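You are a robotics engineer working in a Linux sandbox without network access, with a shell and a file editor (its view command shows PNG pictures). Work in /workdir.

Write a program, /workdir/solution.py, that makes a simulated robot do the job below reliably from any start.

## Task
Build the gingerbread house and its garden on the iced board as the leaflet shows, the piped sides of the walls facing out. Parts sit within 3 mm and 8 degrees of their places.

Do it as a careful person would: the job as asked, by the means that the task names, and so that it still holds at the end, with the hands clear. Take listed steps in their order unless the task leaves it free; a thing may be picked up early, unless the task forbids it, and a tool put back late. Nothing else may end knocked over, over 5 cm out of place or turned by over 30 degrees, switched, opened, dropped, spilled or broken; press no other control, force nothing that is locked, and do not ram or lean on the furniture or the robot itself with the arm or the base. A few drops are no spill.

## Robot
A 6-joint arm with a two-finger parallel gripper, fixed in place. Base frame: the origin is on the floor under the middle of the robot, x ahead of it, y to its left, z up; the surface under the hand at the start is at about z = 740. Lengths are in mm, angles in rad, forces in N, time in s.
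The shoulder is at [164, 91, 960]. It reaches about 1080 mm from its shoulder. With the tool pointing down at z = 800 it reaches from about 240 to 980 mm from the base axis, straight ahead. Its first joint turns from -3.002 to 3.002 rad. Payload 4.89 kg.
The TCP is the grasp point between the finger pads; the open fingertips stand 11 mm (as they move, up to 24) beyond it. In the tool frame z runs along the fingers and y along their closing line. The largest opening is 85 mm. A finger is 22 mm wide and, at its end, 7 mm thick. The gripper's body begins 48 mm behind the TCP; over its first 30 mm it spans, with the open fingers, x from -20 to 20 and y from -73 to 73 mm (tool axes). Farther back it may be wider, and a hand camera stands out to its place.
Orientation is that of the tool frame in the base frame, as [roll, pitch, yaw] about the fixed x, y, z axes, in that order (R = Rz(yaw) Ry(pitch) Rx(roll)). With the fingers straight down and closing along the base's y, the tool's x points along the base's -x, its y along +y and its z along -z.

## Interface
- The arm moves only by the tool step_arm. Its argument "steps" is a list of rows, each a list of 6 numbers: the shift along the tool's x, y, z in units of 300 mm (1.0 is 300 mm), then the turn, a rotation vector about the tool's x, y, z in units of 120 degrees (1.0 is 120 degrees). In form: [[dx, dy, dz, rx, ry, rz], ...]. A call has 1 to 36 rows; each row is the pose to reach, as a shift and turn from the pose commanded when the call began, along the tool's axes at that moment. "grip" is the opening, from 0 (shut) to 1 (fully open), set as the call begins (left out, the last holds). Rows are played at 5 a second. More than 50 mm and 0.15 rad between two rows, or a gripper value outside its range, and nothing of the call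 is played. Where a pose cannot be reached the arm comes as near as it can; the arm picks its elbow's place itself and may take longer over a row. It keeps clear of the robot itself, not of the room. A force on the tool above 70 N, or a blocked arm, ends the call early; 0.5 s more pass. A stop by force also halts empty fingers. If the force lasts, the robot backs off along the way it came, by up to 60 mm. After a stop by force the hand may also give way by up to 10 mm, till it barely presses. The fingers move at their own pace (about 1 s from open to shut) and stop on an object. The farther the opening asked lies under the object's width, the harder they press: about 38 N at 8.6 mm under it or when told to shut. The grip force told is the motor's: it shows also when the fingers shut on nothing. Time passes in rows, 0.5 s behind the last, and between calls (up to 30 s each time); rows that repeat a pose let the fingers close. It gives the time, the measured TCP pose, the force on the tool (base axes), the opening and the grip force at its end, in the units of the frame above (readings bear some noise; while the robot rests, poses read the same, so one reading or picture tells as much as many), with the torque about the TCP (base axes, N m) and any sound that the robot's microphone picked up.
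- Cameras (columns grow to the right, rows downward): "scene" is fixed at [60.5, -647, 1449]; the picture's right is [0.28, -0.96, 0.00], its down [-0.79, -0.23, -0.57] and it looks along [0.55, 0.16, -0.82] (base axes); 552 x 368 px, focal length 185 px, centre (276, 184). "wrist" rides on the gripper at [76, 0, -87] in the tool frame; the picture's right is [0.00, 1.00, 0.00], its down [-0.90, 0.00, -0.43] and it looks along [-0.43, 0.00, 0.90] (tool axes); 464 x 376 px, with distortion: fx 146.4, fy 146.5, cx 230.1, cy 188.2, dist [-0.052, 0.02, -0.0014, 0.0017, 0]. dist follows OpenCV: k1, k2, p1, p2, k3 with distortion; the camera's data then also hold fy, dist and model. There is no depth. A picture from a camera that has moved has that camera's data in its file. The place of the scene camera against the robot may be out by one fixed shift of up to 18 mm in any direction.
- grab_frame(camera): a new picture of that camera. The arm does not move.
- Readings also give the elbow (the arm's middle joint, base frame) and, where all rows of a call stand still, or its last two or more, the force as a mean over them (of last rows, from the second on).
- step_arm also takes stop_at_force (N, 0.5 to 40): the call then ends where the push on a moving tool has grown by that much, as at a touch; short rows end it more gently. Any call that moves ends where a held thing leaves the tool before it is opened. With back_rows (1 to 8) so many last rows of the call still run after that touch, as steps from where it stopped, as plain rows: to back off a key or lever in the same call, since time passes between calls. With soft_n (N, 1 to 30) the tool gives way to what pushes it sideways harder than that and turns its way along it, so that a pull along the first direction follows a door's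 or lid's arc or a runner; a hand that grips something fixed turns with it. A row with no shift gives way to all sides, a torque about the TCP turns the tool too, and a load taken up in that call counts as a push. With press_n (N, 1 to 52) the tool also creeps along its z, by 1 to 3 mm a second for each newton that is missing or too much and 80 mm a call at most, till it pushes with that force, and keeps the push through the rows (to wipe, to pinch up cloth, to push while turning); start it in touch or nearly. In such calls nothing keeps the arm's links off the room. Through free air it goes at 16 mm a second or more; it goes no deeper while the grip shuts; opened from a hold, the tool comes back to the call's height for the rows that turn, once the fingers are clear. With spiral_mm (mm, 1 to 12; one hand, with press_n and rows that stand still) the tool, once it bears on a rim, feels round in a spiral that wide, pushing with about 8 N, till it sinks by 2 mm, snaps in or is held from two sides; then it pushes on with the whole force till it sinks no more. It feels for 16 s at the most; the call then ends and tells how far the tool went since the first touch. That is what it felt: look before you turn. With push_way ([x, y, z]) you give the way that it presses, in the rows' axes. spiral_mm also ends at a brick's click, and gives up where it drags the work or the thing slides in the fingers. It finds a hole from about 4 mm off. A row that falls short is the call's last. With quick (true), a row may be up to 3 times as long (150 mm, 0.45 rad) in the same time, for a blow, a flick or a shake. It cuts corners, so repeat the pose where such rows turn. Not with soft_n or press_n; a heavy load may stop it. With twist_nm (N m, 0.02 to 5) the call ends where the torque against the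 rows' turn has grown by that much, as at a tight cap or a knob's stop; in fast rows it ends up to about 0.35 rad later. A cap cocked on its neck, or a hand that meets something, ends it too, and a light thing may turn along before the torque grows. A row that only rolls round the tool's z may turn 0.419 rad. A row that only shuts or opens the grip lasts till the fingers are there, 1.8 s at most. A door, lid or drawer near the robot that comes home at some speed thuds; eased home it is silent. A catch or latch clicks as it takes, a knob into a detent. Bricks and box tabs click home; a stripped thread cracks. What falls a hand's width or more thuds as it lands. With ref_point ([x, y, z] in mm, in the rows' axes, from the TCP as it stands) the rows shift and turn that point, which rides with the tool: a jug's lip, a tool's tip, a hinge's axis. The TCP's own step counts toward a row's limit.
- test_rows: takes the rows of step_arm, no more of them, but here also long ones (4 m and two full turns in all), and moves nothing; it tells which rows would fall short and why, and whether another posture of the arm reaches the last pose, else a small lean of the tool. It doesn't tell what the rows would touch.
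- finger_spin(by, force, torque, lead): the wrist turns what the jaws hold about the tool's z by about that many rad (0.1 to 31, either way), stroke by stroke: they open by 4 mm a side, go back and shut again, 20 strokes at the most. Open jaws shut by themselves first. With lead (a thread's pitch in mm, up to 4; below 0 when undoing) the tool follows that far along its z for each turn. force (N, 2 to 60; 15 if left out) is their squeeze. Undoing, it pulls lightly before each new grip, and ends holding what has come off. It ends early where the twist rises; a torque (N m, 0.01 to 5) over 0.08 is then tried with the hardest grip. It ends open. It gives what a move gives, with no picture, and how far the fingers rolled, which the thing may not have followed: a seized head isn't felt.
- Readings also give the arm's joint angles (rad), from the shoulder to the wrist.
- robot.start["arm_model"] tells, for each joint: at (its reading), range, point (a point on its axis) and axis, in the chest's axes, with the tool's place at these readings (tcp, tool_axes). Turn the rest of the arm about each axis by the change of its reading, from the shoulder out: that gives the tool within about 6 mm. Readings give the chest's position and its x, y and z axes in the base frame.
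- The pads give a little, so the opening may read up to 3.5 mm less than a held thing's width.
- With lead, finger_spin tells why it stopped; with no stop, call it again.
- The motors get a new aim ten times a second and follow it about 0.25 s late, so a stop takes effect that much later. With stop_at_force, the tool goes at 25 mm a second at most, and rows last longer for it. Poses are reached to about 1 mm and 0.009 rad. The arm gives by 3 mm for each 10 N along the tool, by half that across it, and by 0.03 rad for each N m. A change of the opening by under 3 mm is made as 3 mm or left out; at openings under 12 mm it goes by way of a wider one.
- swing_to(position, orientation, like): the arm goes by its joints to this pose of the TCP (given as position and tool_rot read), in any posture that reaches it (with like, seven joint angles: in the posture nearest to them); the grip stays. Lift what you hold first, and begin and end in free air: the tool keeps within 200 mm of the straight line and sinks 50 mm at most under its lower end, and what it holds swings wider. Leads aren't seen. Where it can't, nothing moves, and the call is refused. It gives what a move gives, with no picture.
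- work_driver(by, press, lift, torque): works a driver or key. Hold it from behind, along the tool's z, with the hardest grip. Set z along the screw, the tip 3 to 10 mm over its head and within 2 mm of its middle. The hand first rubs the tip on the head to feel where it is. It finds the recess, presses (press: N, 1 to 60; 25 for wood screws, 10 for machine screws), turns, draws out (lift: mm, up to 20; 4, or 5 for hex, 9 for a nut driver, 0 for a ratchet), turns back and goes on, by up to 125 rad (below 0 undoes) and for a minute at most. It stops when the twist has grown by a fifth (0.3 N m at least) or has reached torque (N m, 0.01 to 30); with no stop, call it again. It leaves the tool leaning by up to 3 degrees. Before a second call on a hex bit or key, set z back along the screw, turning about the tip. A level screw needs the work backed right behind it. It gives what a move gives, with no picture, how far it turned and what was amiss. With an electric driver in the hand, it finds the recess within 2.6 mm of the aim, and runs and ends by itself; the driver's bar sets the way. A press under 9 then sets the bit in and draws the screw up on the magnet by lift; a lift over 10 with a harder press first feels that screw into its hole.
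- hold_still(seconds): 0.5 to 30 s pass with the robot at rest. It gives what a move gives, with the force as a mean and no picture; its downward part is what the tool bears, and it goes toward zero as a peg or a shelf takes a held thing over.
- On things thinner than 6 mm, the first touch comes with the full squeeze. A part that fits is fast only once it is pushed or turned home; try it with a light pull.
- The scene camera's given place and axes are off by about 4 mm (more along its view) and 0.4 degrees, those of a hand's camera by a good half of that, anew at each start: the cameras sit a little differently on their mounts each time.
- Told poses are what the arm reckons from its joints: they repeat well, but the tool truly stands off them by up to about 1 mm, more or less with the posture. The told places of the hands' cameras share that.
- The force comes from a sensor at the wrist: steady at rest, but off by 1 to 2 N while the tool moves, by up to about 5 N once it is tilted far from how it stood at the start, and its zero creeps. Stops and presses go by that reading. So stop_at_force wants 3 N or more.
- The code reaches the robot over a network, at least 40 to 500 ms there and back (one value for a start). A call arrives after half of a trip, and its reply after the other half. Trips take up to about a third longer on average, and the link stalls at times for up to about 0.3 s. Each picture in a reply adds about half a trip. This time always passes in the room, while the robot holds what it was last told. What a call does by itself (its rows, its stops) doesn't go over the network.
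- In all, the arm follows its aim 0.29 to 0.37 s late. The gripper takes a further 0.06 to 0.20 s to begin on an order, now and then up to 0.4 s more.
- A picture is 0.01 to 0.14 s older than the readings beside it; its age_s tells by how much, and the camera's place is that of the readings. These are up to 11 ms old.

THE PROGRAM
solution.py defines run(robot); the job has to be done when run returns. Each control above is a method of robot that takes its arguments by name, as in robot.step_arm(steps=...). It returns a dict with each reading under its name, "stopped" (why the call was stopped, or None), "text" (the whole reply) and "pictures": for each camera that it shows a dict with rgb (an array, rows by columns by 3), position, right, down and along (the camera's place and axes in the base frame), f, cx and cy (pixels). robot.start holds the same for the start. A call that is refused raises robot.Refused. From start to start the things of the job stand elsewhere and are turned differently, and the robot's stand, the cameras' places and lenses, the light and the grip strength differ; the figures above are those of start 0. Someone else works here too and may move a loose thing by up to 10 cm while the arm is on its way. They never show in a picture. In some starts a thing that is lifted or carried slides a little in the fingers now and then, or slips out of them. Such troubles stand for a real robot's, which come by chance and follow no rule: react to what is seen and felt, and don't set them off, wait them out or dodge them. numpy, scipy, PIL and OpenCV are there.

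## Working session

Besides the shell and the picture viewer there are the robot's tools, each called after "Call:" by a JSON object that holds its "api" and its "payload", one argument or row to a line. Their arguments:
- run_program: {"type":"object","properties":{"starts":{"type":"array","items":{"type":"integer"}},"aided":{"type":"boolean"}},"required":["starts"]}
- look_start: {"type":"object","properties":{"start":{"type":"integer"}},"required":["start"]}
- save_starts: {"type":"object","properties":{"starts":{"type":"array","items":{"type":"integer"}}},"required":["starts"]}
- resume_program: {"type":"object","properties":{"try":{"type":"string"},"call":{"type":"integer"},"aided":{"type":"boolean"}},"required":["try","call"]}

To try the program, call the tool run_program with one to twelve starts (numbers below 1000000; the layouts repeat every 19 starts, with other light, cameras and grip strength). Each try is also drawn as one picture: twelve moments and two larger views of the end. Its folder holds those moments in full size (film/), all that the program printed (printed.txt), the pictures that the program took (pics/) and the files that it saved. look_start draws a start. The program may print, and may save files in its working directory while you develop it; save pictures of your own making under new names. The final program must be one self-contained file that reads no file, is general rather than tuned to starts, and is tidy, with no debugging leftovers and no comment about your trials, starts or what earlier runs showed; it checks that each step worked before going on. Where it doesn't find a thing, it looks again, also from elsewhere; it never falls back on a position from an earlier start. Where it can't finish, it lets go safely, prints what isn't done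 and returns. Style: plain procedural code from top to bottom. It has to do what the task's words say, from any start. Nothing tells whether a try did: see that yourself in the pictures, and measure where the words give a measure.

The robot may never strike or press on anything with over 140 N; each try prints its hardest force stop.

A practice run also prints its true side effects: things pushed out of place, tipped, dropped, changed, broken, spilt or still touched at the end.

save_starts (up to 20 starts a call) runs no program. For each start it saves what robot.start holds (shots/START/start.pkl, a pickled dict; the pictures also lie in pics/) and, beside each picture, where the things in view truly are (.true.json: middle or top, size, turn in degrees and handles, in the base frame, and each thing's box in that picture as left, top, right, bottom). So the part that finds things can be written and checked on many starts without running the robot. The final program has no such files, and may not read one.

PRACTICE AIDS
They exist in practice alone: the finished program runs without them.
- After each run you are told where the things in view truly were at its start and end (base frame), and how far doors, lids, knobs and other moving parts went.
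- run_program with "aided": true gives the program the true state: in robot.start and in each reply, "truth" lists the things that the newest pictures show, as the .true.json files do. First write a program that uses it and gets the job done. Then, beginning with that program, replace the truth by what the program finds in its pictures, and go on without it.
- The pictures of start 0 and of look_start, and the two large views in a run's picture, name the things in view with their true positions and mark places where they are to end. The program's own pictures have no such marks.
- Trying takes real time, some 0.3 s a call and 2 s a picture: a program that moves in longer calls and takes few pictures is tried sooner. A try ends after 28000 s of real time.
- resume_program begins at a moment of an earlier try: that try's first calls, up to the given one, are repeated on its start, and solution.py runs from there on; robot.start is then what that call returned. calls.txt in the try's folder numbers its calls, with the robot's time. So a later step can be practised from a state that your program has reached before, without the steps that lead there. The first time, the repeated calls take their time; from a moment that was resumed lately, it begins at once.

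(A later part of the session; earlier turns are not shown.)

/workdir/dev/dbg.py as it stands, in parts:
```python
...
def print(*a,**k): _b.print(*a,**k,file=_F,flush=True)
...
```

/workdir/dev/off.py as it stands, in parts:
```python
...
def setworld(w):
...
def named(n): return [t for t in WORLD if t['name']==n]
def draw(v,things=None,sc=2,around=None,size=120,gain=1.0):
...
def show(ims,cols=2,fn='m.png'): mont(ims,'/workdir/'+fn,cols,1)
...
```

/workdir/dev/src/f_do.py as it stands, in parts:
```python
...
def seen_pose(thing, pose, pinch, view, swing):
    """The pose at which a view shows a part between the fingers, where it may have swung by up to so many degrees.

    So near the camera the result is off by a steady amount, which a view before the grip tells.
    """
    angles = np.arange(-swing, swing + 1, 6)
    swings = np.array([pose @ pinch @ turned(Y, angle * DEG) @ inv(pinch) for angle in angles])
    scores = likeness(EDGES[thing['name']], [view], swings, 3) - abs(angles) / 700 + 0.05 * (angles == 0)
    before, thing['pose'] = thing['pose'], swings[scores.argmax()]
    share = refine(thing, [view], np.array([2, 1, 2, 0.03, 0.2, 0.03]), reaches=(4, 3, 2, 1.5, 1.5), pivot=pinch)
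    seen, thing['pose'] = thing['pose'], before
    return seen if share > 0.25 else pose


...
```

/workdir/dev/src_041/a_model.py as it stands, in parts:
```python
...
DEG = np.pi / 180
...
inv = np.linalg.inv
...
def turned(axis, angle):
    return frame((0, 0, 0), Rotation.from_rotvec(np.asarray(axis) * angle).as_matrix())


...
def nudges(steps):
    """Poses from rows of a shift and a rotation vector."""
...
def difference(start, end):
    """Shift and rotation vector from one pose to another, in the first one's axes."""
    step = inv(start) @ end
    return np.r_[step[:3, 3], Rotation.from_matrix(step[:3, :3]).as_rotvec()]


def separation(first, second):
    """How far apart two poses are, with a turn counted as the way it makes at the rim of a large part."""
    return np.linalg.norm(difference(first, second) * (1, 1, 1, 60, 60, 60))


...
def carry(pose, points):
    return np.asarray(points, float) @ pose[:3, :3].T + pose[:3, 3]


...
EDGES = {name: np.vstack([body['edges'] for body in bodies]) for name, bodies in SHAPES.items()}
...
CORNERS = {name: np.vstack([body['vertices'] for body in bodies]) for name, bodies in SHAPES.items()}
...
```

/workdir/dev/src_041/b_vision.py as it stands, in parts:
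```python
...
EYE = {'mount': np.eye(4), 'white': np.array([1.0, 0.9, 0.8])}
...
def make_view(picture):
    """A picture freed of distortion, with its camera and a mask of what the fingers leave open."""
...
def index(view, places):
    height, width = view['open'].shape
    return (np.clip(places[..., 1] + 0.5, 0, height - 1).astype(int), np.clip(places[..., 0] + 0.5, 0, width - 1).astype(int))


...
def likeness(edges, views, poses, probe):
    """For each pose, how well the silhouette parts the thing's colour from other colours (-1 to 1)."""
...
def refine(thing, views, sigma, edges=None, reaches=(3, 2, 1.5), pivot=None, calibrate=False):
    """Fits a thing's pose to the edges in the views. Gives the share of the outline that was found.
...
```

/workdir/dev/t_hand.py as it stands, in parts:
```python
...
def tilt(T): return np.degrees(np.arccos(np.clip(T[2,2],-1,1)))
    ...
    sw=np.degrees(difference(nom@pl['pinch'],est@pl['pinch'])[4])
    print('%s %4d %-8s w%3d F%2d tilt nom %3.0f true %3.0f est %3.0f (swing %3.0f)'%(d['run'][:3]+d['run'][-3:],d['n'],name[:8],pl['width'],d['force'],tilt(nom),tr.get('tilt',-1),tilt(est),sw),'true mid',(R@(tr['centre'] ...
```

```bash
cd /workdir && cat dev/src/b_vision.py dev/src/c_arm.py
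```

```text
# ---------------------------------------------------------------- pictures

EYE = {'mount': np.eye(4), 'white': np.array([1.0, 0.9, 0.8])}


def ramp(value, zero, one):
    return np.clip((value - zero) / (one - zero), 0, 1)


def colour_maps(rgb):
    """How much each pixel looks like each of the colours."""
    r, g, b = np.log(np.maximum(cv2.GaussianBlur(rgb, (0, 0), 0.6), 0) / EYE['white'] + 4).transpose(2, 0, 1)
    warm, yellow, light = r - g, g - b, np.minimum(np.minimum(r, g), b) / 0.4
    return np.array([
        ramp(warm, 0.28, 0.38) * ramp(warm, 1.2, 0.9) * ramp(yellow, 0.1, 0.3),
        ramp(warm, 0.8, 1.2) * ramp(yellow, -0.3, -0.1),
        ramp(warm, 0.5, 1.0) * ramp(yellow, 0.0, -0.25),
        ramp(warm, -0.1, -0.3) * ramp(yellow, 0.12, 0.3),
        ramp(warm, -0.05, -0.17) * ramp(yellow, 0.0, -0.1),
        ramp(abs(warm), 0.2, 0.08) * ramp(abs(yellow), 0.3, 0.14),
        light, -light, warm / 0.15, -warm / 0.1], np.float32)


def make_view(picture):
    """A picture freed of distortion, with its camera and a mask of what the fingers leave open."""
    rgb = picture['rgb'].astype(np.float32)
    lens = np.array([[picture['f'], 0, picture['cx']], [0, picture.get('fy', picture['f']), picture['cy']], [0, 0, 1]])
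    hidden = np.ones(rgb.shape[:2], np.uint8)
    hidden[3:-3, 3:-3] = 0
    on_hand = 'dist' in picture
    if on_hand:
        grid = cv2.initUndistortRectifyMap(lens, np.array(picture['dist'], float), None, lens, rgb.shape[1::-1], cv2.CV_32FC1)
        rgb = cv2.remap(rgb, *grid, cv2.INTER_CUBIC, borderMode=cv2.BORDER_REPLICATE)
        hidden = cv2.remap(hidden, *grid, cv2.INTER_NEAREST, borderValue=1) | hidden
        black = (cv2.blur(rgb, (3, 3)).max(2) < 50).astype(np.uint8)
        black[:int(picture['cy']) + 8] = 0
        hidden |= cv2.dilate(black, np.ones((7, 7), np.uint8))
        hidden[int(picture['cy']) + 90:] = 1
    axes = np.column_stack([picture['right'], picture['down'], picture['along']])
    return {'rgb': rgb, 'maps': colour_maps(rgb), 'open': hidden == 0, 'lens': lens, 'on_hand': on_hand,
            'told': frame(picture['position'], Rotation.from_matrix(axes).as_matrix())}


def camera(view):
    return view['told'] @ EYE['mount'] if view['on_hand'] else view['told']


def pixels(view, points):
    """Pixel places of points that are given in the camera's frame."""
    lens = view['lens']
    return points[..., :2] / np.maximum(points[..., 2:], 1.0) * lens.diagonal()[:2] + lens[:2, 2]


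def project(view, points):
    return pixels(view, carry(inv(camera(view)), points))


def at_height(view, pixel, z):
    """The point at height z that a pixel shows."""
    eye = camera(view)
    ray = eye[:3, :3] @ inv(view['lens']) @ np.r_[pixel, 1]
    return eye[:3, 3] + ray * (z - eye[2, 3]) / min(ray[2], -1e-3)


def index(view, places):
    height, width = view['open'].shape
    return (np.clip(places[..., 1] + 0.5, 0, height - 1).astype(int), np.clip(places[..., 0] + 0.5, 0, width - 1).astype(int))


def in_front(corners):
    """The part of a polygon that lies in front of the camera."""
    if corners[:, 2].min() > 10:
        return corners
    kept = []
    for a, b in zip(corners, np.roll(corners, -1, 0)):
        if a[2] > 10:
            kept.append(a)
        if (a[2] > 10) != (b[2] > 10):
            kept.append(a + (b - a) * (10 - a[2]) / (b[2] - a[2]))
    return np.array(kept).reshape(-1, 3)


def render(view, things):
    """The depth and the colour (-1 for none) that these things give each pixel."""
    height, width = view['open'].shape
    nearness, colour = np.full((height, width), 1e-4), np.full((height, width), -1)
    for thing in things:
        pose = inv(camera(view)) @ thing['pose']
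        for body in SHAPES[thing['name']]:
            vertices, normals = carry(pose, body['vertices']), body['normals'] @ pose[:3, :3].T
            for face, normal in zip(body['faces'], normals):
                offset = normal @ vertices[face[0]]
                corners = in_front(vertices[face]) if offset < -1e-3 else []
                if len(corners) < 3:
                    continue
                places = pixels(view, corners)
                u0, v0 = np.maximum(places.min(0), 0).astype(int)
                u1, v1 = np.minimum(places.max(0) + 2, (width, height)).astype(int)
                if u1 <= u0 or v1 <= v0:
                    continue
                mask = np.zeros((v1 - v0, u1 - u0), np.uint8)
                cv2.fillPoly(mask, [np.round((places - (u0, v0)) * 16).astype(np.int32)], 1, shift=4)
                a, b, c = normal @ inv(view['lens']) / offset
                near = np.clip(a * np.arange(u0, u1) + b * np.arange(v0, v1)[:, None] + c,
                               1 / corners[:, 2].max(), 1 / corners[:, 2].min())
                wins = (mask > 0) & (near > nearness[v0:v1, u0:u1])
                nearness[v0:v1, u0:u1][wins] = near[wins]
                colour[v0:v1, u0:u1][wins] = body['colour']
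    return 1 / nearness, colour


def outline(edges, view, poses):
    """For each pose: the edge samples' pixels, outward normals, lengths (0 off the silhouette) and depths."""
    poses = (inv(camera(view)) @ poses).astype(np.float32)
    edges = edges.astype(np.float32)
    axes, origin = poses[:, :3, :3].transpose(0, 2, 1), poses[:, None, :3, 3]
    points = edges[:, :3] @ axes + origin
    eye = -(axes @ origin.transpose(0, 2, 1))[..., 0]
    facing = [eye @ n.T > (n * edges[:, :3]).sum(1) for n in (edges[:, 6:9], edges[:, 9:12])]
    sign = (facing[0].astype(np.float32) - facing[1]) * (points[..., 2] > 15)
    places = pixels(view, points)
    along = pixels(view, points + edges[:, 3:6] @ axes) - places
    length = np.hypot(along[..., 0], along[..., 1]) + 1e-6
    normals = along[..., ::-1] * (-1, 1) * (sign / length)[..., None]
    return places, normals, length * abs(sign), np.maximum(points[..., 2], 15)


def likeness(edges, views, poses, probe):
    """For each pose, how well the silhouette parts the thing's colour from other colours (-1 to 1)."""
    colours, scores = edges[:, 12].astype(int), []
    for batch in np.array_split(poses, len(poses) * len(edges) // 200000 + 1):
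        gain, total = 0.0, 15.0
        for view in views:
            places, normals, length, depth = outline(edges, view, batch)
            scale = view['lens'][0, 0] / depth
            inner = index(view, places - normals * np.maximum(scale * np.minimum(probe, edges[:, 13]), 1.0)[..., None])
            outer = index(view, places + normals * np.maximum(scale * probe, 2.0)[..., None])
            step = np.clip(view['maps'][(colours, *inner)] - view['maps'][(colours, *outer)], -1, 1)
            seen = view['open'][inner] & view['open'][outer]
            gain = gain + (step * length * seen).sum(1)
            total = total + (length * np.where(seen, 1, 0.3)).sum(1)
        scores.append(gain / total)
    return np.concatenate(scores)


def search(edges, views, poses, spread, probe, keep=30, pivot=np.eye(4)):
    """Climbs from the best of many poses to the one that fits the views best. Gives it and its likeness."""
    few = edges[RANDOM.permutation(len(edges))[:150]]
    poses = poses[np.argsort(-likeness(few, views, poses, probe))[:keep]]
    for shrink in 0.7 ** np.arange(8):
        steps = RANDOM.normal(size=(len(poses), 30, 6)) * spread * shrink
        steps[:, 0] = 0
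        tried = poses[:, None] @ (pivot @ nudges(steps.reshape(-1, 6)) @ inv(pivot)).reshape(len(poses), -1, 4, 4)
        scores = likeness(edges, views, tried.reshape(-1, 4, 4), max(probe * shrink, 2.0)).reshape(len(poses), -1)
        order = np.argsort(-scores.max(1))[:max(4, int(len(poses) * 0.7))]
        poses = tried[order, scores.argmax(1)[order]]
    return poses[0], scores.max()


def match_edges(thing, edges, view, reach):
    """Finds, across each visible piece of the silhouette, the edge in the picture."""
    places, normals, length, depth = (a[0] for a in outline(edges, view, thing['pose'][None]))
    distance, behind = render(view, WORLD)
    colours = edges[:, 12].astype(int)
    inner, outer = index(view, places - normals), index(view, places + 2 * normals)
    slack = np.where(colours >= DARK, 6, 4)
    seen = ((length > 0.7) & view['open'][inner] & view['open'][outer] & (behind[outer] != colours)
            & (distance[outer] > depth - slack) & (distance[inner] > depth - 12)
            & ((behind[inner] == colours) | (colours >= DARK)))
    if not seen.any():
        return np.zeros((0, 3)), np.zeros((0, 2)), np.zeros((0, 2)), np.zeros(0), 0.0
    places, normals, length, colours = places[seen], normals[seen], length[seen], colours[seen]
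    offsets = np.arange(-reach - 2, reach + 2.1, 0.25)
    sideways = normals[:, ::-1] * (1, -1) * np.minimum(length, 8)[:, None]
    grid = places[:, None] + normals[:, None] * offsets[:, None]
    profile = np.mean([cv2.remap(view['rgb'], (grid + sideways[:, None] * k).astype(np.float32), None, cv2.INTER_LINEAR)
                       for k in (-0.3, -0.1, 0.1, 0.3)], 0)
    slope = 4 * np.linalg.norm(gaussian_filter1d(profile, 2.5, axis=1, order=1), axis=2)
    kind = view['maps'][(colours[:, None], *index(view, grid))]
    contrast = np.clip(kind[:, 1:-15] - kind[:, 15:-1], 0, 1)
    before, middle, after = slope[:, 7:-9], slope[:, 8:-8], slope[:, 9:-7]
    merit = (middle > before) * (middle >= after) * contrast * np.sqrt(middle) / (1 + (offsets[8:-8] / reach) ** 2)
    best = np.arange(len(places)), merit.argmax(1)
    found = (merit[best] > 0) & (contrast[best] > 0.3) & (middle[best] > 4)
    bend = np.minimum(before[best] - 2 * middle[best] + after[best], -1e-6)
    offset = offsets[8:-8][best[1]] + 0.125 * (before[best] - after[best]) / bend
    weight = np.minimum(length, 8) * ramp(contrast[best], 0, 0.7) * ramp(middle[best], 0, 10)
    return (edges[seen, :3][found], (places + normals * offset[:, None])[found], normals[found], weight[found],
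            np.minimum(length, 8).sum())


def refine(thing, views, sigma, edges=None, reaches=(3, 2, 1.5), pivot=None, calibrate=False):
    """Fits a thing's pose to the edges in the views. Gives the share of the outline that was found.

    sigma says how far the pose may be off, at a pivot given in the thing's frame or else at its middle.
    With calibrate, the hand camera's mount is fitted along.
    """
    edges = EDGES[thing['name']] if edges is None else edges
    pivot = at(*centroid(thing['name'])) if pivot is None else pivot
    first, share = thing['pose'] @ pivot, 0.0
    stiffness = 1 / np.r_[sigma, np.array([4, 4, 4, 0.01, 0.01, 0.01]) * (1 if calibrate else 1e-4), 0.15] ** 2
    mount, swell = EYE['mount'], 0.0
    for reach in reaches:
        matches = [match_edges(thing, edges, view, reach) for view in views]
        for _ in range(4):
            system = np.diag(stiffness)
            pull = -stiffness * np.r_[difference(first, thing['pose'] @ pivot), difference(mount, EYE['mount']), swell]
            found = 0.0
            for view, (points, targets, normals, weight, _) in zip(views, matches):
                pose, points = inv(camera(view)) @ thing['pose'] @ pivot, carry(inv(pivot), points)
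                seen = carry(pose, points)
                miss = ((pixels(view, seen) - targets) * normals).sum(1) + swell
                way = normals * view['lens'].diagonal()[:2] / seen[:, 2:]
                way = np.c_[way, -(way * seen[:, :2]).sum(1) / seen[:, 2]]
                own = way @ pose[:3, :3]
                slopes = np.c_[own, np.cross(points, own), -way, -np.cross(seen, way), np.ones(len(miss))]
                trust = weight / (1 + (miss / (0.25 * reach)) ** 2)
                system += slopes.T @ (slopes * trust[:, None])
                pull -= slopes.T @ (trust * miss)
                found += (weight * (abs(miss) < 0.8)).sum()
            step = np.linalg.solve(system, pull)
            put(thing, thing['pose'] @ pivot @ nudges(step[:6])[0] @ inv(pivot))
            swell += step[12]
            if calibrate:
                EYE['mount'] = EYE['mount'] @ nudges(step[6:12])[0]
        share = found / (sum(match[4] for match in matches) + 20)
    return share


def marks_shown(pose, views):
    """How clearly both the red and the green marks of the snowman show at a pose (0 to 1)."""
    edges = EDGES['snowman']
    return max(0, min(likeness(edges[edges[:, 12] == colour], views, pose[None], 2.5)[0] for colour in (REDDISH, GREENISH)))


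def coverage(thing, views):
    """The share of the pixels at which a colour of a thing should show that do have it, for the worst colour; 1 if hidden."""
    hits, total = np.full((2, WHITE + 1), 10.0)
    for view in views:
        depth, colour = render(view, [thing])
        shown = (colour >= 0) & view['open'] & (depth < render(view, WORLD)[0] + 0.1)
        np.add.at(hits, colour[shown], view['maps'][:, shown][np.minimum(colour[shown], GREY), np.arange(shown.sum())] > 0.3)
        np.add.at(total, colour[shown], 1)
    return (hits / total).min()


# ---------------------------------------------------------------- the arm

SHOULDER = np.array([60.0, 0.0, 960.0])
CAMERA_ON_HAND = np.array([76.0, 0.0, -87.0])
LONGEST_SLIDE = 30.0
BALL = np.array([heading(turn * DEG) * np.cos(rise * DEG) + Z * np.sin(rise * DEG)
                 for rise in (-80, -55, -28, 0) for turn in range(0, 360, 30)])

# The last readings, the commanded pose (aim), the held part, its pose in the tool's frame (grip) and its goal.
ARM = {'held': None, 'strength': 30.0}


class Failed(Exception):
    """A step could not be done."""


class Dropped(Exception):
    """The held part has left the fingers."""


def wrist(position, z):
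    """The axes of the fifth and the fourth joint, how far the arm is stretched, and the wrist's radius."""
    centre = position - 242 * z - SHOULDER
    radius = np.hypot(centre[0], centre[1])
    side = heading(np.arctan2(centre[1], centre[0]) - np.arcsin(134 / max(radius, 135)) + np.pi / 2)
    out = unit(np.cross(z, side))
    return out, side, np.linalg.norm(centre - 134 * side - 100 * out), radius


def roll_of(pose):
    """The last joint's angle, whose range ends near 0 and a full turn less a little."""
    out = wrist(pose[:3, 3], pose[:3, 2])[0]
    return np.arctan2(np.cross(out, pose[:3, 2]) @ pose[:3, 0], out @ pose[:3, 0]) % (2 * np.pi)


def reachable(pose):
    """Tells whether the arm gets to a pose, within its joints' ranges and without meeting the robot's body or the wall."""
    out, side, stretch, radius = wrist(pose[:3, 3], pose[:3, 2])
    forearm = pose[:3, 3] - 242 * pose[:3, 2] - 100 * out - 134 * side
    return ((280 if forearm[2] < SHOULDER[2] - 85 else 185) < stretch < 805 and radius > 260
            and np.arctan2(side[1], side[0]) > -16 * DEG and forearm @ ROOM['along'] < ROOM['wall'] - 75
            and abs(roll_of(pose) - np.pi) < 166 * DEG and pose[2, 2] < -0.4)


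def bearing(point):
    return np.arctan2(point[1] - SHOULDER[1], point[0] - SHOULDER[0])


def between(start, end, step, count=None):
    """Rows from one pose to another: the TCP goes straight, and the last joint stays within its range."""
    rolls = roll_of(start), roll_of(end)

    def part_way(share):
        position = start[:3, 3] + (end[:3, 3] - start[:3, 3]) * share
        z = unit(start[:3, 2] + (end[:3, 2] - start[:3, 2]) * share)
        out, roll = wrist(position, z)[0], rolls[0] + (rolls[1] - rolls[0]) * share
        return pointing(position, z, np.cos(roll) * out + np.sin(roll) * np.cross(out, z))

    if not count:
        marks = [part_way(share) for share in np.linspace(0, 1, 9)]
        turn = 8 * max(np.linalg.norm(difference(a, b)[3:]) for a, b in zip(marks, marks[1:]))
        count = max(1, int(np.ceil(max(np.linalg.norm(end[:3, 3] - start[:3, 3]) / step, turn / 0.138))))
    return [part_way((k + 1) / count) for k in range(count)]


def take_reading(reply):
    ARM['pose'] = frame(reply['position'], Rotation.from_euler('xyz', reply['tool_rot']).as_matrix())
    ARM['opening'], ARM['squeeze'], ARM['stopped'] = reply['opening'], reply['finger_force'], reply.get('stopped') or ''


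def reset_aim():
    ARM['aim'], ARM['doubt'] = ARM['pose'], np.diag([0.3, 0.3, 0.3, 0.002, 0.002, 0.002]) ** 2


def track_aim(aim, free):
    """Keeps the estimate of the commanded pose, from which all rows count, true to the readings in free air."""
    step = inv(ARM['aim']) @ aim
    back = step[:3, :3].T
    lever = np.block([[back, -back @ np.cross(np.eye(3), step[:3, 3])], [np.zeros((3, 3)), back]])
    doubt = lever @ ARM['doubt'] @ lever.T + np.diag([0.04, 0.04, 0.04, 1e-4, 1e-4, 1e-4]) ** 2
    if free:
        gain = doubt @ inv(doubt + np.diag([0.5, 0.5, 0.5, 0.004, 0.004, 0.004]) ** 2)
        aim, doubt = aim @ nudges(gain @ difference(aim, ARM['pose']))[0], doubt - gain @ doubt
    ARM['aim'], ARM['doubt'] = aim, doubt


def check_hold():
    if ARM['held'] and (ARM['opening'] < 1.5 or ARM['squeeze'] < 1.2):
        raise Dropped


def play(robot, poses, free=False, **options):
    """Plays poses as rows. Tells whether all were played."""
    for first in range(0, len(poses), 36):
        batch = poses[first:first + 36]
        rows = [(difference(ARM['aim'], pose) / ([300] * 3 + [120 * DEG] * 3)).tolist() for pose in batch]
        take_reading(robot.step_arm(steps=rows, **options))
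        miss, way = difference(batch[-1], ARM['pose']), difference(ARM['aim'], batch[-1])
        reached = not ARM['stopped'] and np.linalg.norm(miss[:3]) < (4 if free else 12) and np.linalg.norm(miss[3:]) < 0.08
        if reached:
            track_aim(batch[-1], free and first + 36 >= len(poses))
        elif "row's line" in ARM['stopped']:
            share = difference(ARM['aim'], ARM['pose'])[:3] @ way[:3] / (way[:3] @ way[:3])
            track_aim(ARM['aim'] @ nudges(way * share)[0], False)
            ARM['doubt'] += np.diag([0.2, 0.2, 0.2, 0, 0, 0]) ** 2
        else:
            reset_aim()
        check_hold()
        if 'left the tool' in ARM['stopped']:
            # The fingers are not holding any less than they should, so the way goes on from the nearest row.
            row = first + np.argmin([separation(ARM['pose'], pose) for pose in batch])
            return play(robot, poses[row:], free, **options)
        if not reached:
            return False
    return True


def move(robot, *targets, step=45.0, rest=1, free=False, **options):
    poses = []
    for target in targets:
        poses += between(poses[-1] if poses else ARM['aim'], target, step)
    return play(robot, poses + poses[-1:] * rest, free, **options)


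def set_fingers(robot, opening):
    play(robot, [ARM['aim']] * 3, grip=min(opening / 85, 1))


def tip_length(opening):
    """How far the fingertips stand beyond the TCP."""
    return 24.5 - 57.15 * (1 - np.sqrt(1 - (opening / 114.3 - 0.1) ** 2))


@lru_cache(maxsize=None)
def hand_points(opening):
    """Points on the skin of the fingers, the gripper and its camera, in the tool's frame."""
    half, tip = opening / 2, tip_length(opening)
    sections = [(tip - back, 11, half, half + 7) for back in (0, 3, 6, 10, 14, 18, 23, 28, 33, 38)]
    sections += [(tip - back, 7.5, half + 7, half + y)
                 for back, y in ((4, 9.5), (6.5, 12), (9, 13.5), (13, 14), (18, 14), (23, 14), (28, 14.5), (33, 15), (38, 18))]
    sections += [(z, 20, 0, min(73, half + y))
                 for z, y in ((tip - 44, 24), (-28, 31), (-34, 36), (-41, 42), (-48, 48), (-55, 55), (-62, 62), (-70, 64), (-78, 66))]
    points = [(x, side * y, z) for z, width, near, far in sections for side in (-1, 1)
              for x in np.linspace(-width, width, 5) for y in np.linspace(near, far, 3 + int(far - near) // 10)]
    points += [heading(a) * r + Z * z for z, r in ((-80, 40), (-100, 42), (-125, 42), (-150, 45), (-190, 50))
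               for a in np.arange(18) * 20 * DEG]
    points += [CAMERA_ON_HAND + (x, y, z) for x in (-30, -18, -5, 6, 18) for y in (-22, -11, 0, 11, 22) for z in (-30, 8)]
    return np.array(points)


def wrist_points(tool):
    """Points on the underside of the wrist's joints, with the tool at this pose."""
    out, side = wrist(tool[:3, 3], tool[:3, 2])[:2]
    centre = tool[:3, 3] - 242 * tool[:3, 2]
    joints = [centre + a * out + b * side for a, b in ((20, 0), (-40, 0), (-100, 15), (-100, -65), (-100, -145))]
    return np.vstack([joint + 48 * BALL for joint in joints])


def distance_from(bodies, points):
    """The least distance of these points from the bodies, negative inside, 25 at the most."""
    least = 25.0
    for body in bodies:
        near = ((points > body['vertices'].min(0) - least) & (points < body['vertices'].max(0) + least)).all(1)
        if near.any():
            least = min(least, body['distance'](points[near]).min())
        if least < 0:
            break
    return least


def clearance(points, *ignored):
    """The least distance of these points from the table and from all things."""
    least = (points[:, 2] - ground(points)).min()
    low, high = points.min(0) - 25, points.max(0) + 25
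    for thing in WORLD:
        corners = corners_of(thing)
        if least > 0 and (corners.max(0) > low).all() and (corners.min(0) < high).all() and all(thing is not i for i in ignored):
            least = min(least, distance_from(SHAPES[thing['name']], carry(inv(thing['pose']), points)))
    return least


def part_gap(points, other):
    return distance_from(SHAPES[other['name']], carry(inv(other['pose']), points))


def gap_to_parts(points, ignored):
    """The least distance of these points from all parts but one."""
    return min(part_gap(points, other) for other in WORLD if other is not ignored and other['name'] not in SLOTS)


def column(points, heights=(0, 12, 25, 40, 60, 85)):
    """Points on their way straight up."""
    return np.vstack([points + height * Z for height in heights])


def map_cell(points):
    return np.clip(points[..., :2] / 4 + 350.5, 0, 699).astype(np.int32)


def skyline(ignored):
    """A map of how high things stand on the table, each widened by a margin."""
    heights = np.full((700, 700), TABLE + BOARD_TOP, np.float32)
    shapes = [corners_of(thing) for thing in WORLD if thing is not ignored]
    for corners in sorted(shapes, key=lambda corners: corners[:, 2].max()):
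        cv2.fillConvexPoly(heights, cv2.convexHull(map_cell(corners)), max(corners[:, 2].max(), TABLE + BOARD_TOP))
    return cv2.dilate(heights, np.ones((7, 7), np.uint8)).T


def height_over(heights, points):
    return (points[:, 2] - np.maximum(heights[tuple(map_cell(points).T)], ground(points))).min()


def headroom():
    """How far to keep over all that is known: more while a part is missing, which may lie on top of it."""
    return 50 if ROOM['missing'] else 12


def overhead(pose, height):
    """The pose lifted to that height, drawn in toward the robot where the arm is too short for it."""
    pose = raised(pose, max(0, height - pose[2, 3]))
    while wrist(pose[:3, 3], pose[:3, 2])[2] > 808:
        pose = at(*unit((SHOULDER - pose[:3, 3]) * (1, 1, 0)) * 4) @ pose
    return pose


def route(start, end, opening):
    """Rows that go up, across and down again, as high as the hand and what it holds need to pass over everything."""
    points = [hand_points(round(ARM['opening'])), hand_points(round(opening))]
    if ARM['held']:
        points += [carry(ARM['grip'], SKINS[ARM['held']['name']]) + Z * slid for slid in (0, LONGEST_SLIDE)]
    points, heights = np.vstack(points), skyline(ARM['held'])
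    rows = [start] + between(start, end, 40)
    fine = [start] + [pose for a, b in zip(rows, rows[1:]) for pose in between(a, b, 0, 4)]
    needs = [pose[2, 3] + headroom() - height_over(heights, np.vstack([carry(pose, points), wrist_points(pose)])) for pose in fine]
    levels = np.array([max(*needs[max(0, 4 * k - 4):4 * k + 5], pose[2, 3]) for k, pose in enumerate(rows)])
    levels = np.minimum(np.maximum.accumulate(levels), np.maximum.accumulate(levels[::-1])[::-1])
    stops = [overhead(pose, level) for pose, level in zip(rows, levels)]
    poses = [start]
    for k, stop in enumerate(stops + [end]):
        if separation(poses[-1], stop) > 0.5:
            poses += between(poses[-1], stop, 48) + [stop] * (k == 0 or k == len(stops) - 1)
    return poses[1:]


def travel(robot, target, opening=None):
    """Goes to a pose in free air, over everything on the way. Tells whether it got there."""
    options = {} if opening is None else {'grip': opening / 85}
    for _ in range(2):
        poses = route(ARM['aim'], target, ARM['opening'] if opening is None else opening)
        while poses and np.allclose(poses[-1], target, atol=1e-6):
            poses.pop()
        if play(robot, poses + [target] * 3, True, **options):
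            return True
        outward = at(*12 * heading(bearing(ARM['aim'][:3, 3]))) @ ARM['aim']
        move(robot, overhead(outward, outward[2, 3] + 30))
    return False


def snap(robot):
    return make_view(robot.grab_frame(camera='wrist')['pictures']['wrist'])


def viewpoint(eye, azimuth):
    """A pose that has the camera at eye, looking down, on that side of the tool or as near to it as can be reached."""
    outward = unit((eye - SHOULDER) * (1, 1, 0))
    inward = unit((SHOULDER + 550 * heading(max(bearing(eye), -60 * DEG)) - eye) * (1, 1, 0))
    hand = hand_points(round(ARM['opening']))
    hand = np.vstack([hand, hand + (headroom() - 12) * Z])
    for pull in range(0, 500, 30):
        for lean in (0, 0.2):
            for change in (0, 180, 25, -25, 155, -155, 55, -55, 90, -90):
                pose = pointing((0, 0, 0), outward * lean - Z, heading(azimuth + change * DEG))
                pose[:3, 3] = eye + inward * pull - pose[:3, :3] @ CAMERA_ON_HAND
                while reachable(pose):
                    if clearance(carry(pose, hand)) > 12:
                        return pose
                    pose = raised(pose, 10)
    raise Failed('a place to look from is out of reach')


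def look(robot, eye, azimuth):
    travel(robot, viewpoint(eye, azimuth))
    return snap(robot)


def look_twice(robot, spot, height, azimuth, aside=55):
    """Two pictures from above a spot, one from either side of the line through it along the azimuth."""
    azimuth += np.pi * (heading(azimuth) @ ARM['aim'][:3, 0] < 0)
    eyes = [np.r_[spot[:2], height] + aside * heading(azimuth + side * np.pi / 2) for side in (1, -1)]
    return [look(robot, eye, azimuth) for eye in sorted(eyes, key=lambda eye: np.linalg.norm(eye - ARM['aim'][:3, 3]))]
```

```bash
cd /workdir && cat > dev/t_hand2.py <<'EOF'
import sys
__name__='x'
exec(open('dev/t_hand.py').read())
src=open('dev/src/b_vision.py').read()
a=src.index('def refine'); b=src.index('def marks_shown')
exec(src[a:b].replace('0.15] ** 2','SW] ** 2'))
def seen2(thing, pose, pinch, view, swing, sig, reaches, probe=3):
    angles = np.arange(-swing, swing + 1, 3)
    swings = np.array([pose @ pinch @ turned(Y, angle * DEG) @ inv(pinch) for angle in angles])
    scores = likeness(EDGES[thing['name']], [view], swings, probe) - abs(angles) / 700 + 0.05 * (angles == 0)
    before, thing['pose'] = thing['pose'], swings[scores.argmax()]
    share = refine(thing, [view], np.array(sig), reaches=reaches, pivot=pinch)
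    seen, thing['pose'] = thing['pose'], before
    return (seen if share > 0.25 else pose), angles[scores.argmax()], share
def one(d,sig0,sig1,sw,r0,r1):
    global SW; SW=sw
    EYE.update(d['eye']); pl=d['plan']; name=d['name']; m=(CORNERS[name].min(0)+CORNERS[name].max(0))/2
    setworld(d['wpre']); t=min(named(name),key=lambda t:separation(t['pose'],d['pose']))
    if 'vpre' not in d: d['vpre']=make_view(d['pre']); d['vpost']=make_view(d['post'])
    bias=inv(seen2(t,t['pose'],pl['pinch'],d['vpre'],0,sig0,r0)[0])@t['pose'] if sig0 else np.eye(4)
    grip=inv(pl['tool']@nudges(difference(pl['tool'],d['tpre'])*(1,0,1,0,1,0))[0])@t['pose']
    setworld(d['wpost']); t=min([t for t in named(name) if not t['base']],key=lambda t:min(separation(t['pose'],d['pose']),separation(t['pose'],d['nom'])))
    t['pose']=nom=d['tpost']@grip
    e,ang,share=seen2(t,nom@inv(bias),pl['pinch'],d['vpost'],90,sig1,r1); est=e@bias
    R=nom[:3,:3].T; tr=d['truth']
    return np.degrees(difference(nom@pl['pinch'],est@pl['pinch'])[4]),tilt(est)-tr.get('tilt',0),R@(carry(est,m)-tr['centre']),ang,share
A=[2,1,2,.03,.2,.03]; R5=(4,3,2,1.5,1.5)
V_=[('old',A,A,.15,R5,R5),('sw.6',A,A,.6,R5,R5),('tight',A,[.2,1,.2,.01,.2,.01],.6,R5,R5),('tight2',[.5,1,.5,.01,.03,.01],[.1,1,.1,.003,.2,.003],.6,(3,2,1.5),(3,2,1.5)),('nobias',None,[.1,1,.1,.003,.2,.003],.6,(3,2,1.5),(3,2,1.5))]
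tot={v[0]:[] for v in V_}
for d in D:
    s='%s %4d %-8s w%3d'%(d['run'][:3]+d['run'][-3:],d['n'],d['name'][:8],d['plan']['width'])
    for v in V_:
        sw,dt,e,ang,sh=one(d,*v[1:]); tot[v[0]].append((abs(dt),np.linalg.norm(e)))
        s+=' |%3.0f %3.0f %4.1f (%3d %.2f)'%(sw,dt,np.linalg.norm(e),ang,sh)
    print(s)
for k,v in tot.items(): print(k,np.mean(v,0),np.percentile(v,90,axis=0))
EOF
time python dev/t_hand2.py
```

```text
039267   80 window g w 63 | -2   4  4.5 ( -9 0.69) | -2   4  4.8 ( -9 0.71) | -2  -1  2.8 ( -9 0.46) | -2  -0  2.5 ( -3 0.51) | -2  -0  2.9 ( -3 0.55)
039267  104 window g w 53 |-16  -0 12.6 (-12 0.48) |-15  -0 12.4 (-12 0.48) |-18  -0 14.4 (-12 0.48) |-18  -0 14.5 (-12 0.48) |-18  -0 14.5 (-12 0.48)
039267  130 window g w 63 | -1   4  4.1 ( -6 0.69) | -1   4  4.3 ( -6 0.70) | -0  -2  2.1 ( -6 0.45) | -2  -0  1.9 ( -6 0.45) | -1  -1  2.6 ( -6 0.58)
039267  154 window g w 53 |-16   0 14.5 (-12 0.27) |-16   0 14.4 (-12 0.27) |-18  -0 16.3 (-12 0.27) |-18  -0 16.3 (-12 0.27) |-18  -0 16.3 (-12 0.27)
039274   76 window g w 63 | -3   5  4.4 ( -6 0.67) | -3   5  4.0 ( -6 0.67) | -2  -0  1.0 ( -6 0.51) | -3   1  1.5 ( -6 0.49) | -2   1  1.4 ( -3 0.56)
039274  102 window g w 53 |  2  -1  2.9 ( -3 0.71) |  2  -1  2.8 ( -3 0.71) |  1  -1  2.4 ( -3 0.69) |  1  -1  2.0 ( -3 0.69) |  0  -1  1.8 ( -3 0.69)
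039274  332 wall     w 66 | -0   0  1.5 (  0 0.84) |  0   0  0.8 (  0 0.84) |  1   0  0.7 (  0 0.85) |  2  -0  1.6 (  0 0.70) |  0  -0  0.8 (  0 0.85)
039274  352 wall     w 66 | -0  -0  1.2 (  0 0.91) | -0  -0  1.2 (  0 0.91) | -0   0  1.0 (  0 0.88) | -0   0  1.0 (  0 0.88) | -0   0  1.1 (  0 0.88)
039274  440 snowman  w 20 | -1  -1  2.4 (  0 0.69) | -1  -1  2.4 (  0 0.69) | -1  -1  2.7 (  0 0.66) | -2  -2  2.9 (  0 0.68) | -2  -2  2.9 (  0 0.70)
039274  461 snowman  w 20 |  7   5  3.8 ( 15 0.54) | 10   8  4.9 (  6 0.39) | 10   9  4.9 (  6 0.41) |  5   4  3.8 ( -3 0.51) |  5   4  3.8 ( -3 0.51)
040267  597 man      w 19 |  0   0  0.5 ( -3 0.46) | -0   0  0.5 ( -3 0.46) | -1  -1  1.0 ( -3 0.37) | -0   0  1.1 ( -3 0.49) |  1   1  1.4 ( -3 0.49)
040267  618 man      w 42 | -4   3  1.7 (  0 0.49) | -5   4  1.7 (  0 0.53) | -4   2  1.6 (  0 0.54) |  0  -0  2.0 (  0 0.55) |-12  11  1.5 (-15 0.57)
040267  649 man      w 42 |  1  -1  2.1 (  0 0.59) |  3   1  2.2 (  0 0.66) |  0  -2  2.5 (  0 0.66) | -2  -0  2.3 (  0 0.66) | -9   7  1.6 ( -9 0.57)
040271  757 door     w 24 |  0  -0  1.5 (  6 0.61) | -1   1  1.2 (  6 0.61) | -1   2  1.3 (  6 0.60) | -1   2  1.3 (  6 0.68) |  1  -0  1.1 (  6 0.60)
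040271  777 door     w 24 |  4   4  1.5 (  9 0.55) |  3   3  0.9 (  9 0.63) | -1   1  0.9 (  9 0.53) |  1   1  0.8 (  9 0.49) |  3   3  0.8 ( 12 0.49)
040274  144 window g w 63 |  8  -3  3.7 (  9 0.78) |  8  -4  4.1 (  9 0.77) |  5  -2  3.8 (  9 0.72) |  5  -2  3.5 (  6 0.70) |  3  -1  2.7 (  0 0.73)
040274  171 window g w 53 |  2   1  2.7 (  0 0.61) |  2   1  2.9 (  0 0.68) | -0   0  1.8 (  0 0.65) | -0  -0  1.8 (  0 0.54) | -1  -1  0.6 ( -3 0.29)
040274  784 forked t w 70 | -1   0  1.7 (  0 0.53) |  1   0  1.4 ( -3 0.52) |  1   0  2.2 ( -3 0.50) |  1   0  2.2 (  0 0.43) |  2   0  2.7 ( -3 0.42)
040274  807 forked t w 35 | -1   1  0.9 (  6 0.45) | -2   2  0.6 (  0 0.48) | -2   2  0.7 (  0 0.47) | -1   1  0.5 (  6 0.48) |  0   0  0.7 (  6 0.48)
040274  877 forked t w 70 |  1  -1  2.8 ( -9 0.58) |  0  -0  1.9 (-12 0.58) |  2  -2  1.9 (-12 0.53) |  0  -2  2.0 ( -9 0.38) |  0  -2  2.3 ( -9 0.37)
040274  899 forked t w 35 | -0   0  1.7 ( -6 0.54) |  1   1  0.3 ( -6 0.55) |  0   0  0.3 ( -6 0.59) | -0   0  0.3 ( -6 0.53) | -1   1  0.3 ( -6 0.53)
040274 1037 forked t w 70 | -1  -1  2.1 ( -9 0.57) | -3  -1  1.5 (-15 0.55) | -4  -2  2.9 (-15 0.40) |  0  -2  2.8 ( -9 0.44) | -3  -2  3.2 (-12 0.29)
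040274 1060 forked t w 35 | -0   0  2.0 (  6 0.49) | -3   3  0.7 (  6 0.50) | -1   2  1.0 (  6 0.50) | -2   2  1.0 (  6 0.48) | -0   0  0.7 (  3 0.48)
040274 1158 forked t w 35 |  8   8  3.1 (  6 0.47) |  5   6  2.1 (  3 0.46) | -1   1  0.9 (  3 0.39) | -1   0  0.6 (  6 0.38) |  2   2  0.3 (  6 0.39)
040274 1188 forked t w 35 | -3   3  2.1 ( -9 0.47) | -1   1  1.0 ( -6 0.49) | -0   0  0.1 ( -6 0.51) | -1   1  0.2 ( -6 0.51) | -2   2  1.0 ( -6 0.48)
042266  292 doorway  w 63 | 22  10 13.2 ( 24 0.29) | 23  10 14.1 ( 24 0.29) | 23   8 12.5 ( 24 0.27) |  4   2  2.1 (  6 0.28) |  3   1  2.3 (  6 0.26)
042266  364 doorway  w 63 | -0   3  1.7 (  0 0.56) | -0   2  2.2 (  0 0.55) |  1   0  2.8 (  0 0.56) |  2  -0  3.1 (  0 0.55) |  2  -0  3.3 (  0 0.50)
042266  389 doorway  w 53 | -7   1  2.5 ( -6 0.59) | -7   1  2.5 ( -6 0.60) | -8   0  1.1 ( -6 0.53) | -8   0  1.3 ( -9 0.57) | -8   0  1.3 ( -9 0.57)
042269 1028 snowman  w 63 | -2  -4  4.1 (  0 0.64) | -0  -4  4.2 (  0 0.63) |  1  -4  2.3 (  0 0.54) |  1  -4  1.9 (  0 0.45) |  1  -4  1.9 (  0 0.46)
042269 1052 snowman  w 20 | -2   1  3.7 ( -3 0.51) | -1   1  3.7 ( -3 0.52) | -1  -0  3.8 ( -3 0.49) | -2   0  3.7 ( -6 0.51) | -8   7  2.8 (-12 0.42)
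042274  200 door     w 24 |  2   2  1.1 (  0 0.45) |  2   2  1.1 (  0 0.45) |  1   1  0.9 (  0 0.45) | -1  -1  0.7 (  0 0.46) | -0  -0  0.6 (  0 0.54)
042274  222 door     w 24 |  8   7  2.9 (  9 0.61) |  6   5  1.8 (  9 0.57) |  2   1  0.9 (  9 0.51) |  2   1  0.9 ( 12 0.55) |  4   2  1.2 ( 12 0.57)
044269   38 roof     w 65 |  1  -1  1.7 (  0 0.91) |  1  -1  0.4 (  0 0.88) |  1  -1  1.0 (  0 0.89) |  1  -1  1.0 (  0 0.89) |  0  -0  1.1 (  0 0.88)
044269   63 roof     w 66 |  0  -0  1.4 (  0 0.83) | -0   0  1.5 (  0 0.82) | -0   1  2.1 (  0 0.82) | -1   1  2.1 (  0 0.77) | -1   1  2.0 ( -3 0.26)
045286  696 man      w 19 | -0  -0  1.1 (  0 0.43) |  0   0  1.1 (  0 0.41) |  0   1  1.1 (  0 0.44) |  0   0  1.1 (  0 0.42) | -1  -0  1.0 ( -3 0.42)
045286  717 man      w 42 | -2   2  0.6 (  0 0.60) |  2   2  0.9 (  0 0.64) |  1   1  1.1 (  0 0.66) |  1   1  1.1 (  0 0.66) | -3   3  0.7 ( -6 0.65)
045286  757 man      w 42 | -2   2  1.2 ( -6 0.67) |  2   2  2.0 (  0 0.73) |  1   1  2.1 (  0 0.70) | -0   0  1.8 ( -9 0.70) | -4   4  1.1 ( -9 0.70)
045286 1104 fence    w 80 |  1   1  0.4 ( -3 0.71) |  2   1  0.5 ( -3 0.71) |  0   0  0.2 ( -3 0.72) |  2   1  0.2 (  0 0.73) |  2   2  0.3 (  0 0.72)
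045291  270 door     w 24 |  1  -3  1.9 (  9 0.71) | -0  -2  1.7 (  6 0.69) |  0  -2  1.7 (  6 0.71) | -0  -1  1.7 (  9 0.72) | -2   1  1.2 (  0 0.75)
045291  290 door     w 24 |  5   4  1.7 (  6 0.58) |  2   2  1.0 (  6 0.59) |  1   0  1.2 (  6 0.54) |  1   1  1.2 (  6 0.55) |  1   1  1.2 (  9 0.55)
045291  328 door     w 24 |  2   2  1.6 (  0 0.64) |  5   5  2.1 (  0 0.65) | 13  13  4.3 (  0 0.68) | 11  11  4.3 (  0 0.35) | 10  11  4.3 (  0 0.39)
045291  474 ridge    w 37 | -1  -0  1.7 (  0 0.73) | -1  -0  1.2 (  0 0.72) | -1  -0  1.0 (  0 0.72) | -1  -0  1.0 (  0 0.73) | -1  -0  1.4 (  0 0.75)
045291  496 ridge    w 37 |  0   1  3.1 (  0 0.72) |  1   1  1.4 (  0 0.75) | -0   1  0.6 (  0 0.68) | -0   1  0.6 (  0 0.69) | -0   1  0.7 (  0 0.69)
045291  681 pointed  w 35 |  8  -8  3.3 ( 12 0.64) | 13 -13  2.6 ( 15 0.61) | 15 -15  2.0 ( 15 0.60) | 14 -14  1.8 ( 15 0.61) | 18 -18  1.9 ( 15 0.60)
045291  719 pointed  w 60 | -4   4  3.9 (  0 0.73) | -4   4  4.0 (  0 0.72) | -3   3  1.7 (  0 0.63) | -2   2  1.5 (  0 0.65) | -1   1  1.0 (  0 0.63)
045291  740 pointed  w 35 |  5   5  2.2 (  0 0.58) |  5   5  2.1 (  0 0.59) |  0   1  1.3 (  0 0.50) |  0   1  1.3 (  0 0.55) |  1   1  1.3 (  0 0.54)
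045291  838 pointed  w 35 | -3   3  2.0 (  0 0.65) | -3   3  1.6 (  0 0.62) |  1   1  1.0 (  0 0.53) |  2   2  1.0 (  0 0.55) |  2   2  1.1 (  0 0.54)
045291  925 pointed  w 35 |  4   4  2.1 (  0 0.55) |  5   5  2.5 (  0 0.56) |  0   1  1.4 (  0 0.52) |  0   0  1.4 (  0 0.52) |  0   0  1.4 (  0 0.52)
045291 1004 pointed  w 35 |  8   8  2.5 (  0 0.59) |  9   9  2.5 (  0 0.58) |  2   2  0.7 (  0 0.54) |  2   2  0.7 (  0 0.54) |  3   3  0.6 (  0 0.54)
045291 1098 pointed  w 35 | -5   4  1.0 (  0 0.62) | -6   5  1.1 (  0 0.61) | -2   1  1.3 (  0 0.51) | -1   0  1.4 (  0 0.50) | -1   0  1.4 (  0 0.55)
045291 1199 pointed  w 35 |  1  -2  0.9 (  0 0.73) |  3  -3  1.1 (  0 0.68) |  0  -1  1.1 (  0 0.63) |  0  -0  1.2 (  0 0.56) | -0   0  1.3 (  0 0.67)
045291 1220 pointed  w 35 |  2   1  2.3 (  0 0.49) |  0  -0  1.7 (  0 0.47) | -3   2  1.8 (  0 0.41) | -4   3  1.8 (  0 0.43) | -4   3  1.8 (  0 0.42)
045296  345 wall     w 66 | -2  -1  2.4 (  0 0.88) | -2  -2  2.3 (  0 0.85) | -2  -0  1.1 (  0 0.83) |  1   0  0.5 (  0 0.76) | -0  -0  0.4 (  0 0.85)
045296  367 wall     w 66 |  1  -1  0.7 (  0 0.74) |  1  -1  1.0 (  0 0.78) | -0  -1  0.8 (  0 0.71) | -0  -1  1.0 (  0 0.75) | -0  -1  1.0 (  0 0.73)
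045296  632 pointed  w 35 |-15   2  1.3 (-15 0.66) |-14   1  1.2 (-15 0.64) |-12  -1  1.1 (-15 0.61) |-13  -0  1.1 (-18 0.62) |-15   2  1.3 (-15 0.64)
045296  685 pointed  w 35 | -1  -1  2.0 (  0 0.71) |  0  -0  1.8 (  0 0.66) |  1   1  1.6 (  0 0.66) |  0   0  1.5 (  0 0.68) | -2  -2  1.5 (  0 0.71)
045296  784 pointed  w 35 | 25  -7  2.1 ( 24 0.73) | 26  -8  1.9 ( 30 0.73) | 24  -6  0.7 ( 30 0.70) | 23  -5  0.7 ( 27 0.71) | 21  -3  0.6 ( 24 0.69)
045296  807 pointed  w 35 |  6   2  1.5 (  0 0.61) |  5   1  1.2 (  0 0.62) |  3  -2  2.0 (  0 0.34) | -2  -3  2.4 (  0 0.32) | -1  -4  2.7 (  0 0.31)
045296 1115 snowman  w 20 | -2  -2  2.0 (  0 0.50) | -2  -2  2.0 (  0 0.50) | -2  -2  2.6 (  0 0.44) | -3  -3  2.3 (  0 0.40) | -5  -5  2.3 (  0 0.34)
old [2.45 2.7 ] [5.69 4.11]
sw.6 [2.59 2.52] [5.44 4.21]
tight [1.8  2.27] [3.18 3.78]
tight2 [1.44 2.07] [2.95 3.18]
nobias [2.13 2.02] [4.4  2.96]
real	0m49.052s
user	0m47.856s
sys	0m1.378s
```

```bash
cd /workdir && python - <<'EOF'
s=open('dev/t_hand2.py').read()
a=s.index("V_=["); b=s.index("tot={")
s=s[:a]+"""B0=[.5,1,.5,.01,.03,.01]; R3=(3,2,1.5)
V_=[('t2',B0,[.1,1,.1,.003,.2,.003],.6,R3,R3),('t2sw',B0,[.1,1,.1,.003,.2,.003],.15,R3,R3),('same',[.1,1,.1,.003,.2,.003],[.1,1,.1,.003,.2,.003],.15,R3,R3),('same.05',[.1,1,.1,.003,.05,.003],[.1,1,.1,.003,.05,.003],.15,R3,R3),('same.2',[.2,1,.2,.005,.03,.005],[.2,1,.2,.005,.03,.005],.15,R3,R3)]
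"""+s[b:]
s=s.replace("np.arange(-swing, swing + 1, 3)","np.arange(-swing, swing + 1, 6)")
open('dev/t_hand2.py','w').write(s)
EOF
time python dev/t_hand2.py | awk '{n=split($0,a,"|"); bad=0; for(i=2;i<=n;i++){split(a[i],b," "); if (b[2]>3||b[2]<-3||b[3]>4) bad=1}; if(bad||n==1) print}'
```

```text
039267  104 window g w 53 |-18  -0 14.5 (-12 0.48) |-19  -0 14.9 (-12 0.48) |-19  -0 14.9 (-12 0.48) |-16  -0 12.8 (-12 0.48) | -0   0  4.3 (-12 0.00)
039267  154 window g w 53 |-18  -0 16.3 (-12 0.27) |-19  -0 16.7 (-12 0.27) |-19  -0 16.7 (-12 0.27) |  0   0  3.0 (-12 0.00) |  0   0  3.0 (-12 0.00)
039274  461 snowman  w 20 |  3   1  3.4 (  6 0.58) |  5   4  3.8 (  6 0.52) |  5   4  3.8 (  6 0.52) |  6   4  3.8 (  6 0.52) |  6   4  3.8 (  6 0.52)
040267  618 man      w 42 |  0  -0  2.0 (  0 0.55) | -6   5  1.5 ( -6 0.55) | -6   5  1.4 ( -6 0.57) | -6   5  1.4 ( -6 0.56) | -6   5  1.4 ( -6 0.53)
040271  757 door     w 24 | -1   2  1.3 (  6 0.68) |  6  -6  1.6 (  6 0.34) | -0   0  1.5 (  6 0.49) |  1  -0  1.5 (  6 0.51) |  5  -5  1.5 (  6 0.34)
040271  777 door     w 24 |  1   1  0.8 ( 12 0.49) |  1   1  1.0 ( 12 0.45) | 10  10  2.0 ( 12 0.40) | 12  12  2.3 ( 12 0.32) | 12  12  2.3 ( 12 0.32)
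040274  144 window g w 63 |  5  -2  3.5 (  6 0.70) |  6  -2  4.1 (  6 0.70) |  6  -2  4.3 (  6 0.70) |  6  -2  4.3 (  6 0.70) |  6  -2  4.1 (  6 0.72)
040274 1158 forked t w 35 | -1   0  0.6 (  6 0.38) |  2   2  0.4 (  0 0.33) |  2   2  0.5 (  6 0.34) |  3   3  0.5 (  6 0.36) |  4   4  0.7 (  6 0.39)
042269 1028 snowman  w 63 |  1  -4  1.9 (  0 0.45) |  2  -4  2.1 (  0 0.46) |  2  -4  2.1 (  0 0.47) |  2  -4  2.1 (  0 0.46) |  1  -4  2.1 (  0 0.43)
042274  200 door     w 24 | -1  -1  0.7 (  0 0.46) | -3  -3  0.6 (  0 0.45) | -7  -8  1.0 (  0 0.43) | -2  -2  0.3 (  0 0.39) | -1  -1  0.6 (  0 0.39)
042274  222 door     w 24 |  2   1  0.9 ( 12 0.55) |  4   2  1.0 ( 12 0.61) |  4   2  1.0 ( 12 0.59) |  9   8  2.1 ( 12 0.45) | 12  10  2.5 ( 12 0.48)
045286 1104 fence    w 80 |  2   1  0.2 (  0 0.73) |  1   1  0.2 (  0 0.73) | -0   0  0.3 ( -6 0.73) | -3   3  0.7 ( -6 0.73) | -5   5  1.1 ( -6 0.65)
045291  270 door     w 24 | -0  -2  1.7 (  6 0.76) |  1  -3  1.5 (  6 0.74) |  1  -3  1.4 ( 12 0.64) |  4  -5  1.4 ( 12 0.62) | 10 -12  1.3 ( 12 0.26)
045291  290 door     w 24 |  1   1  1.2 (  6 0.55) |  2   2  1.4 (  6 0.55) |  2   2  1.3 (  6 0.55) |  3   3  1.4 (  6 0.55) |  4   4  1.5 (  6 0.55)
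045291  328 door     w 24 | 11  11  4.3 (  0 0.35) | 13  14  4.7 (  0 0.41) | 13  14  4.7 (  0 0.41) |  4   4  3.8 (  0 0.29) | -0   0  3.7 (  0 0.36)
045291  681 pointed  w 35 | 14 -14  1.8 ( 18 0.63) | 16 -16  1.8 ( 18 0.57) | 18 -18  1.7 ( 18 0.62) | 18 -18  1.7 ( 18 0.62) | 18 -18  1.8 ( 18 0.63)
045291  719 pointed  w 60 | -2   2  1.5 (  0 0.65) | -3   3  1.8 (  0 0.65) | -4   4  2.3 (  0 0.64) | -3   3  1.8 (  0 0.63) | -2   2  1.4 (  0 0.63)
045291 1220 pointed  w 35 | -4   3  1.8 (  0 0.43) | -5   4  1.8 (  0 0.43) | -5   4  1.8 (  0 0.43) | -4   3  1.8 (  0 0.43) | -4   3  1.8 (  0 0.45)
045296  784 pointed  w 35 | 23  -5  0.7 ( 24 0.72) | 26  -8  0.6 ( 24 0.68) | 23  -5  0.6 ( 24 0.68) | 23  -5  0.6 ( 24 0.66) | 24  -6  0.5 ( 24 0.71)
045296  807 pointed  w 35 | -2  -3  2.4 (  0 0.32) | -2  -3  2.3 (  0 0.25) |  3  -2  2.3 (  0 0.28) | -1  -3  2.3 (  0 0.32) | -1  -4  2.3 (  0 0.29)
045296 1115 snowman  w 20 | -3  -3  2.3 (  0 0.40) | -4  -4  2.3 (  0 0.41) | -5  -5  2.2 (  0 0.33) | -3  -3  2.3 (  0 0.34) | -1  -1  2.6 (  0 0.44)
t2 [1.4  2.07] [2.59 3.21]
t2sw [1.94 2.13] [3.91 3.44]
same [2.05 2.13] [4.66 3.7 ]
same.05 [2.02 1.88] [4.29 3.18]
same.2 [2.25 1.74] [4.97 3.17]
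real	0m38.744s
user	0m37.380s
sys	0m1.316s
```

```bash
cd /workdir && cat > /tmp/t.py <<'EOF'
import sys
s=open('dev/t_hand2.py').read(); exec(s[:s.index("A=[2,1,2")])
ims=[]
for d in D:
    if (d['run'][:3],d['n']) in (('039',104),('045',681)):
        SW=.6
        EYE.update(d['eye']); pl=d['plan']; name=d['name']
        setworld(d['wpre']); t=min(named(name),key=lambda t:separation(t['pose'],d['pose']))
        v=make_view(d['pre']); ims.append(draw(v,[t],sc=1.5))
        setworld(d['wpost']); t=min([t for t in named(name) if not t['base']],key=lambda t:min(separation(t['pose'],d['pose']),separation(t['pose'],d['nom'])))
        t['pose']=d['nom']; v=make_view(d['post']); ims.append(draw(v,[t],sc=1.5))
        print(d['truth'])
show(ims)
EOF
python /tmp/t.py
```

```text
{'name': 'window gable', 'centre': [233.0, -821.0, 854.0], 'size': [132.0, 6.0, 90.0], 'yaw': -140.0, 'tilt': 74, 'foot_top_z': [779.0, 930.0]}
{'name': 'pointed tree half', 'centre': [534.0, -128.0, 800.0], 'size': [60.0, 6.0, 80.0], 'yaw': 144.0, 'tilt': 90, 'foot_top_z': [796.0, 803.0]}
```

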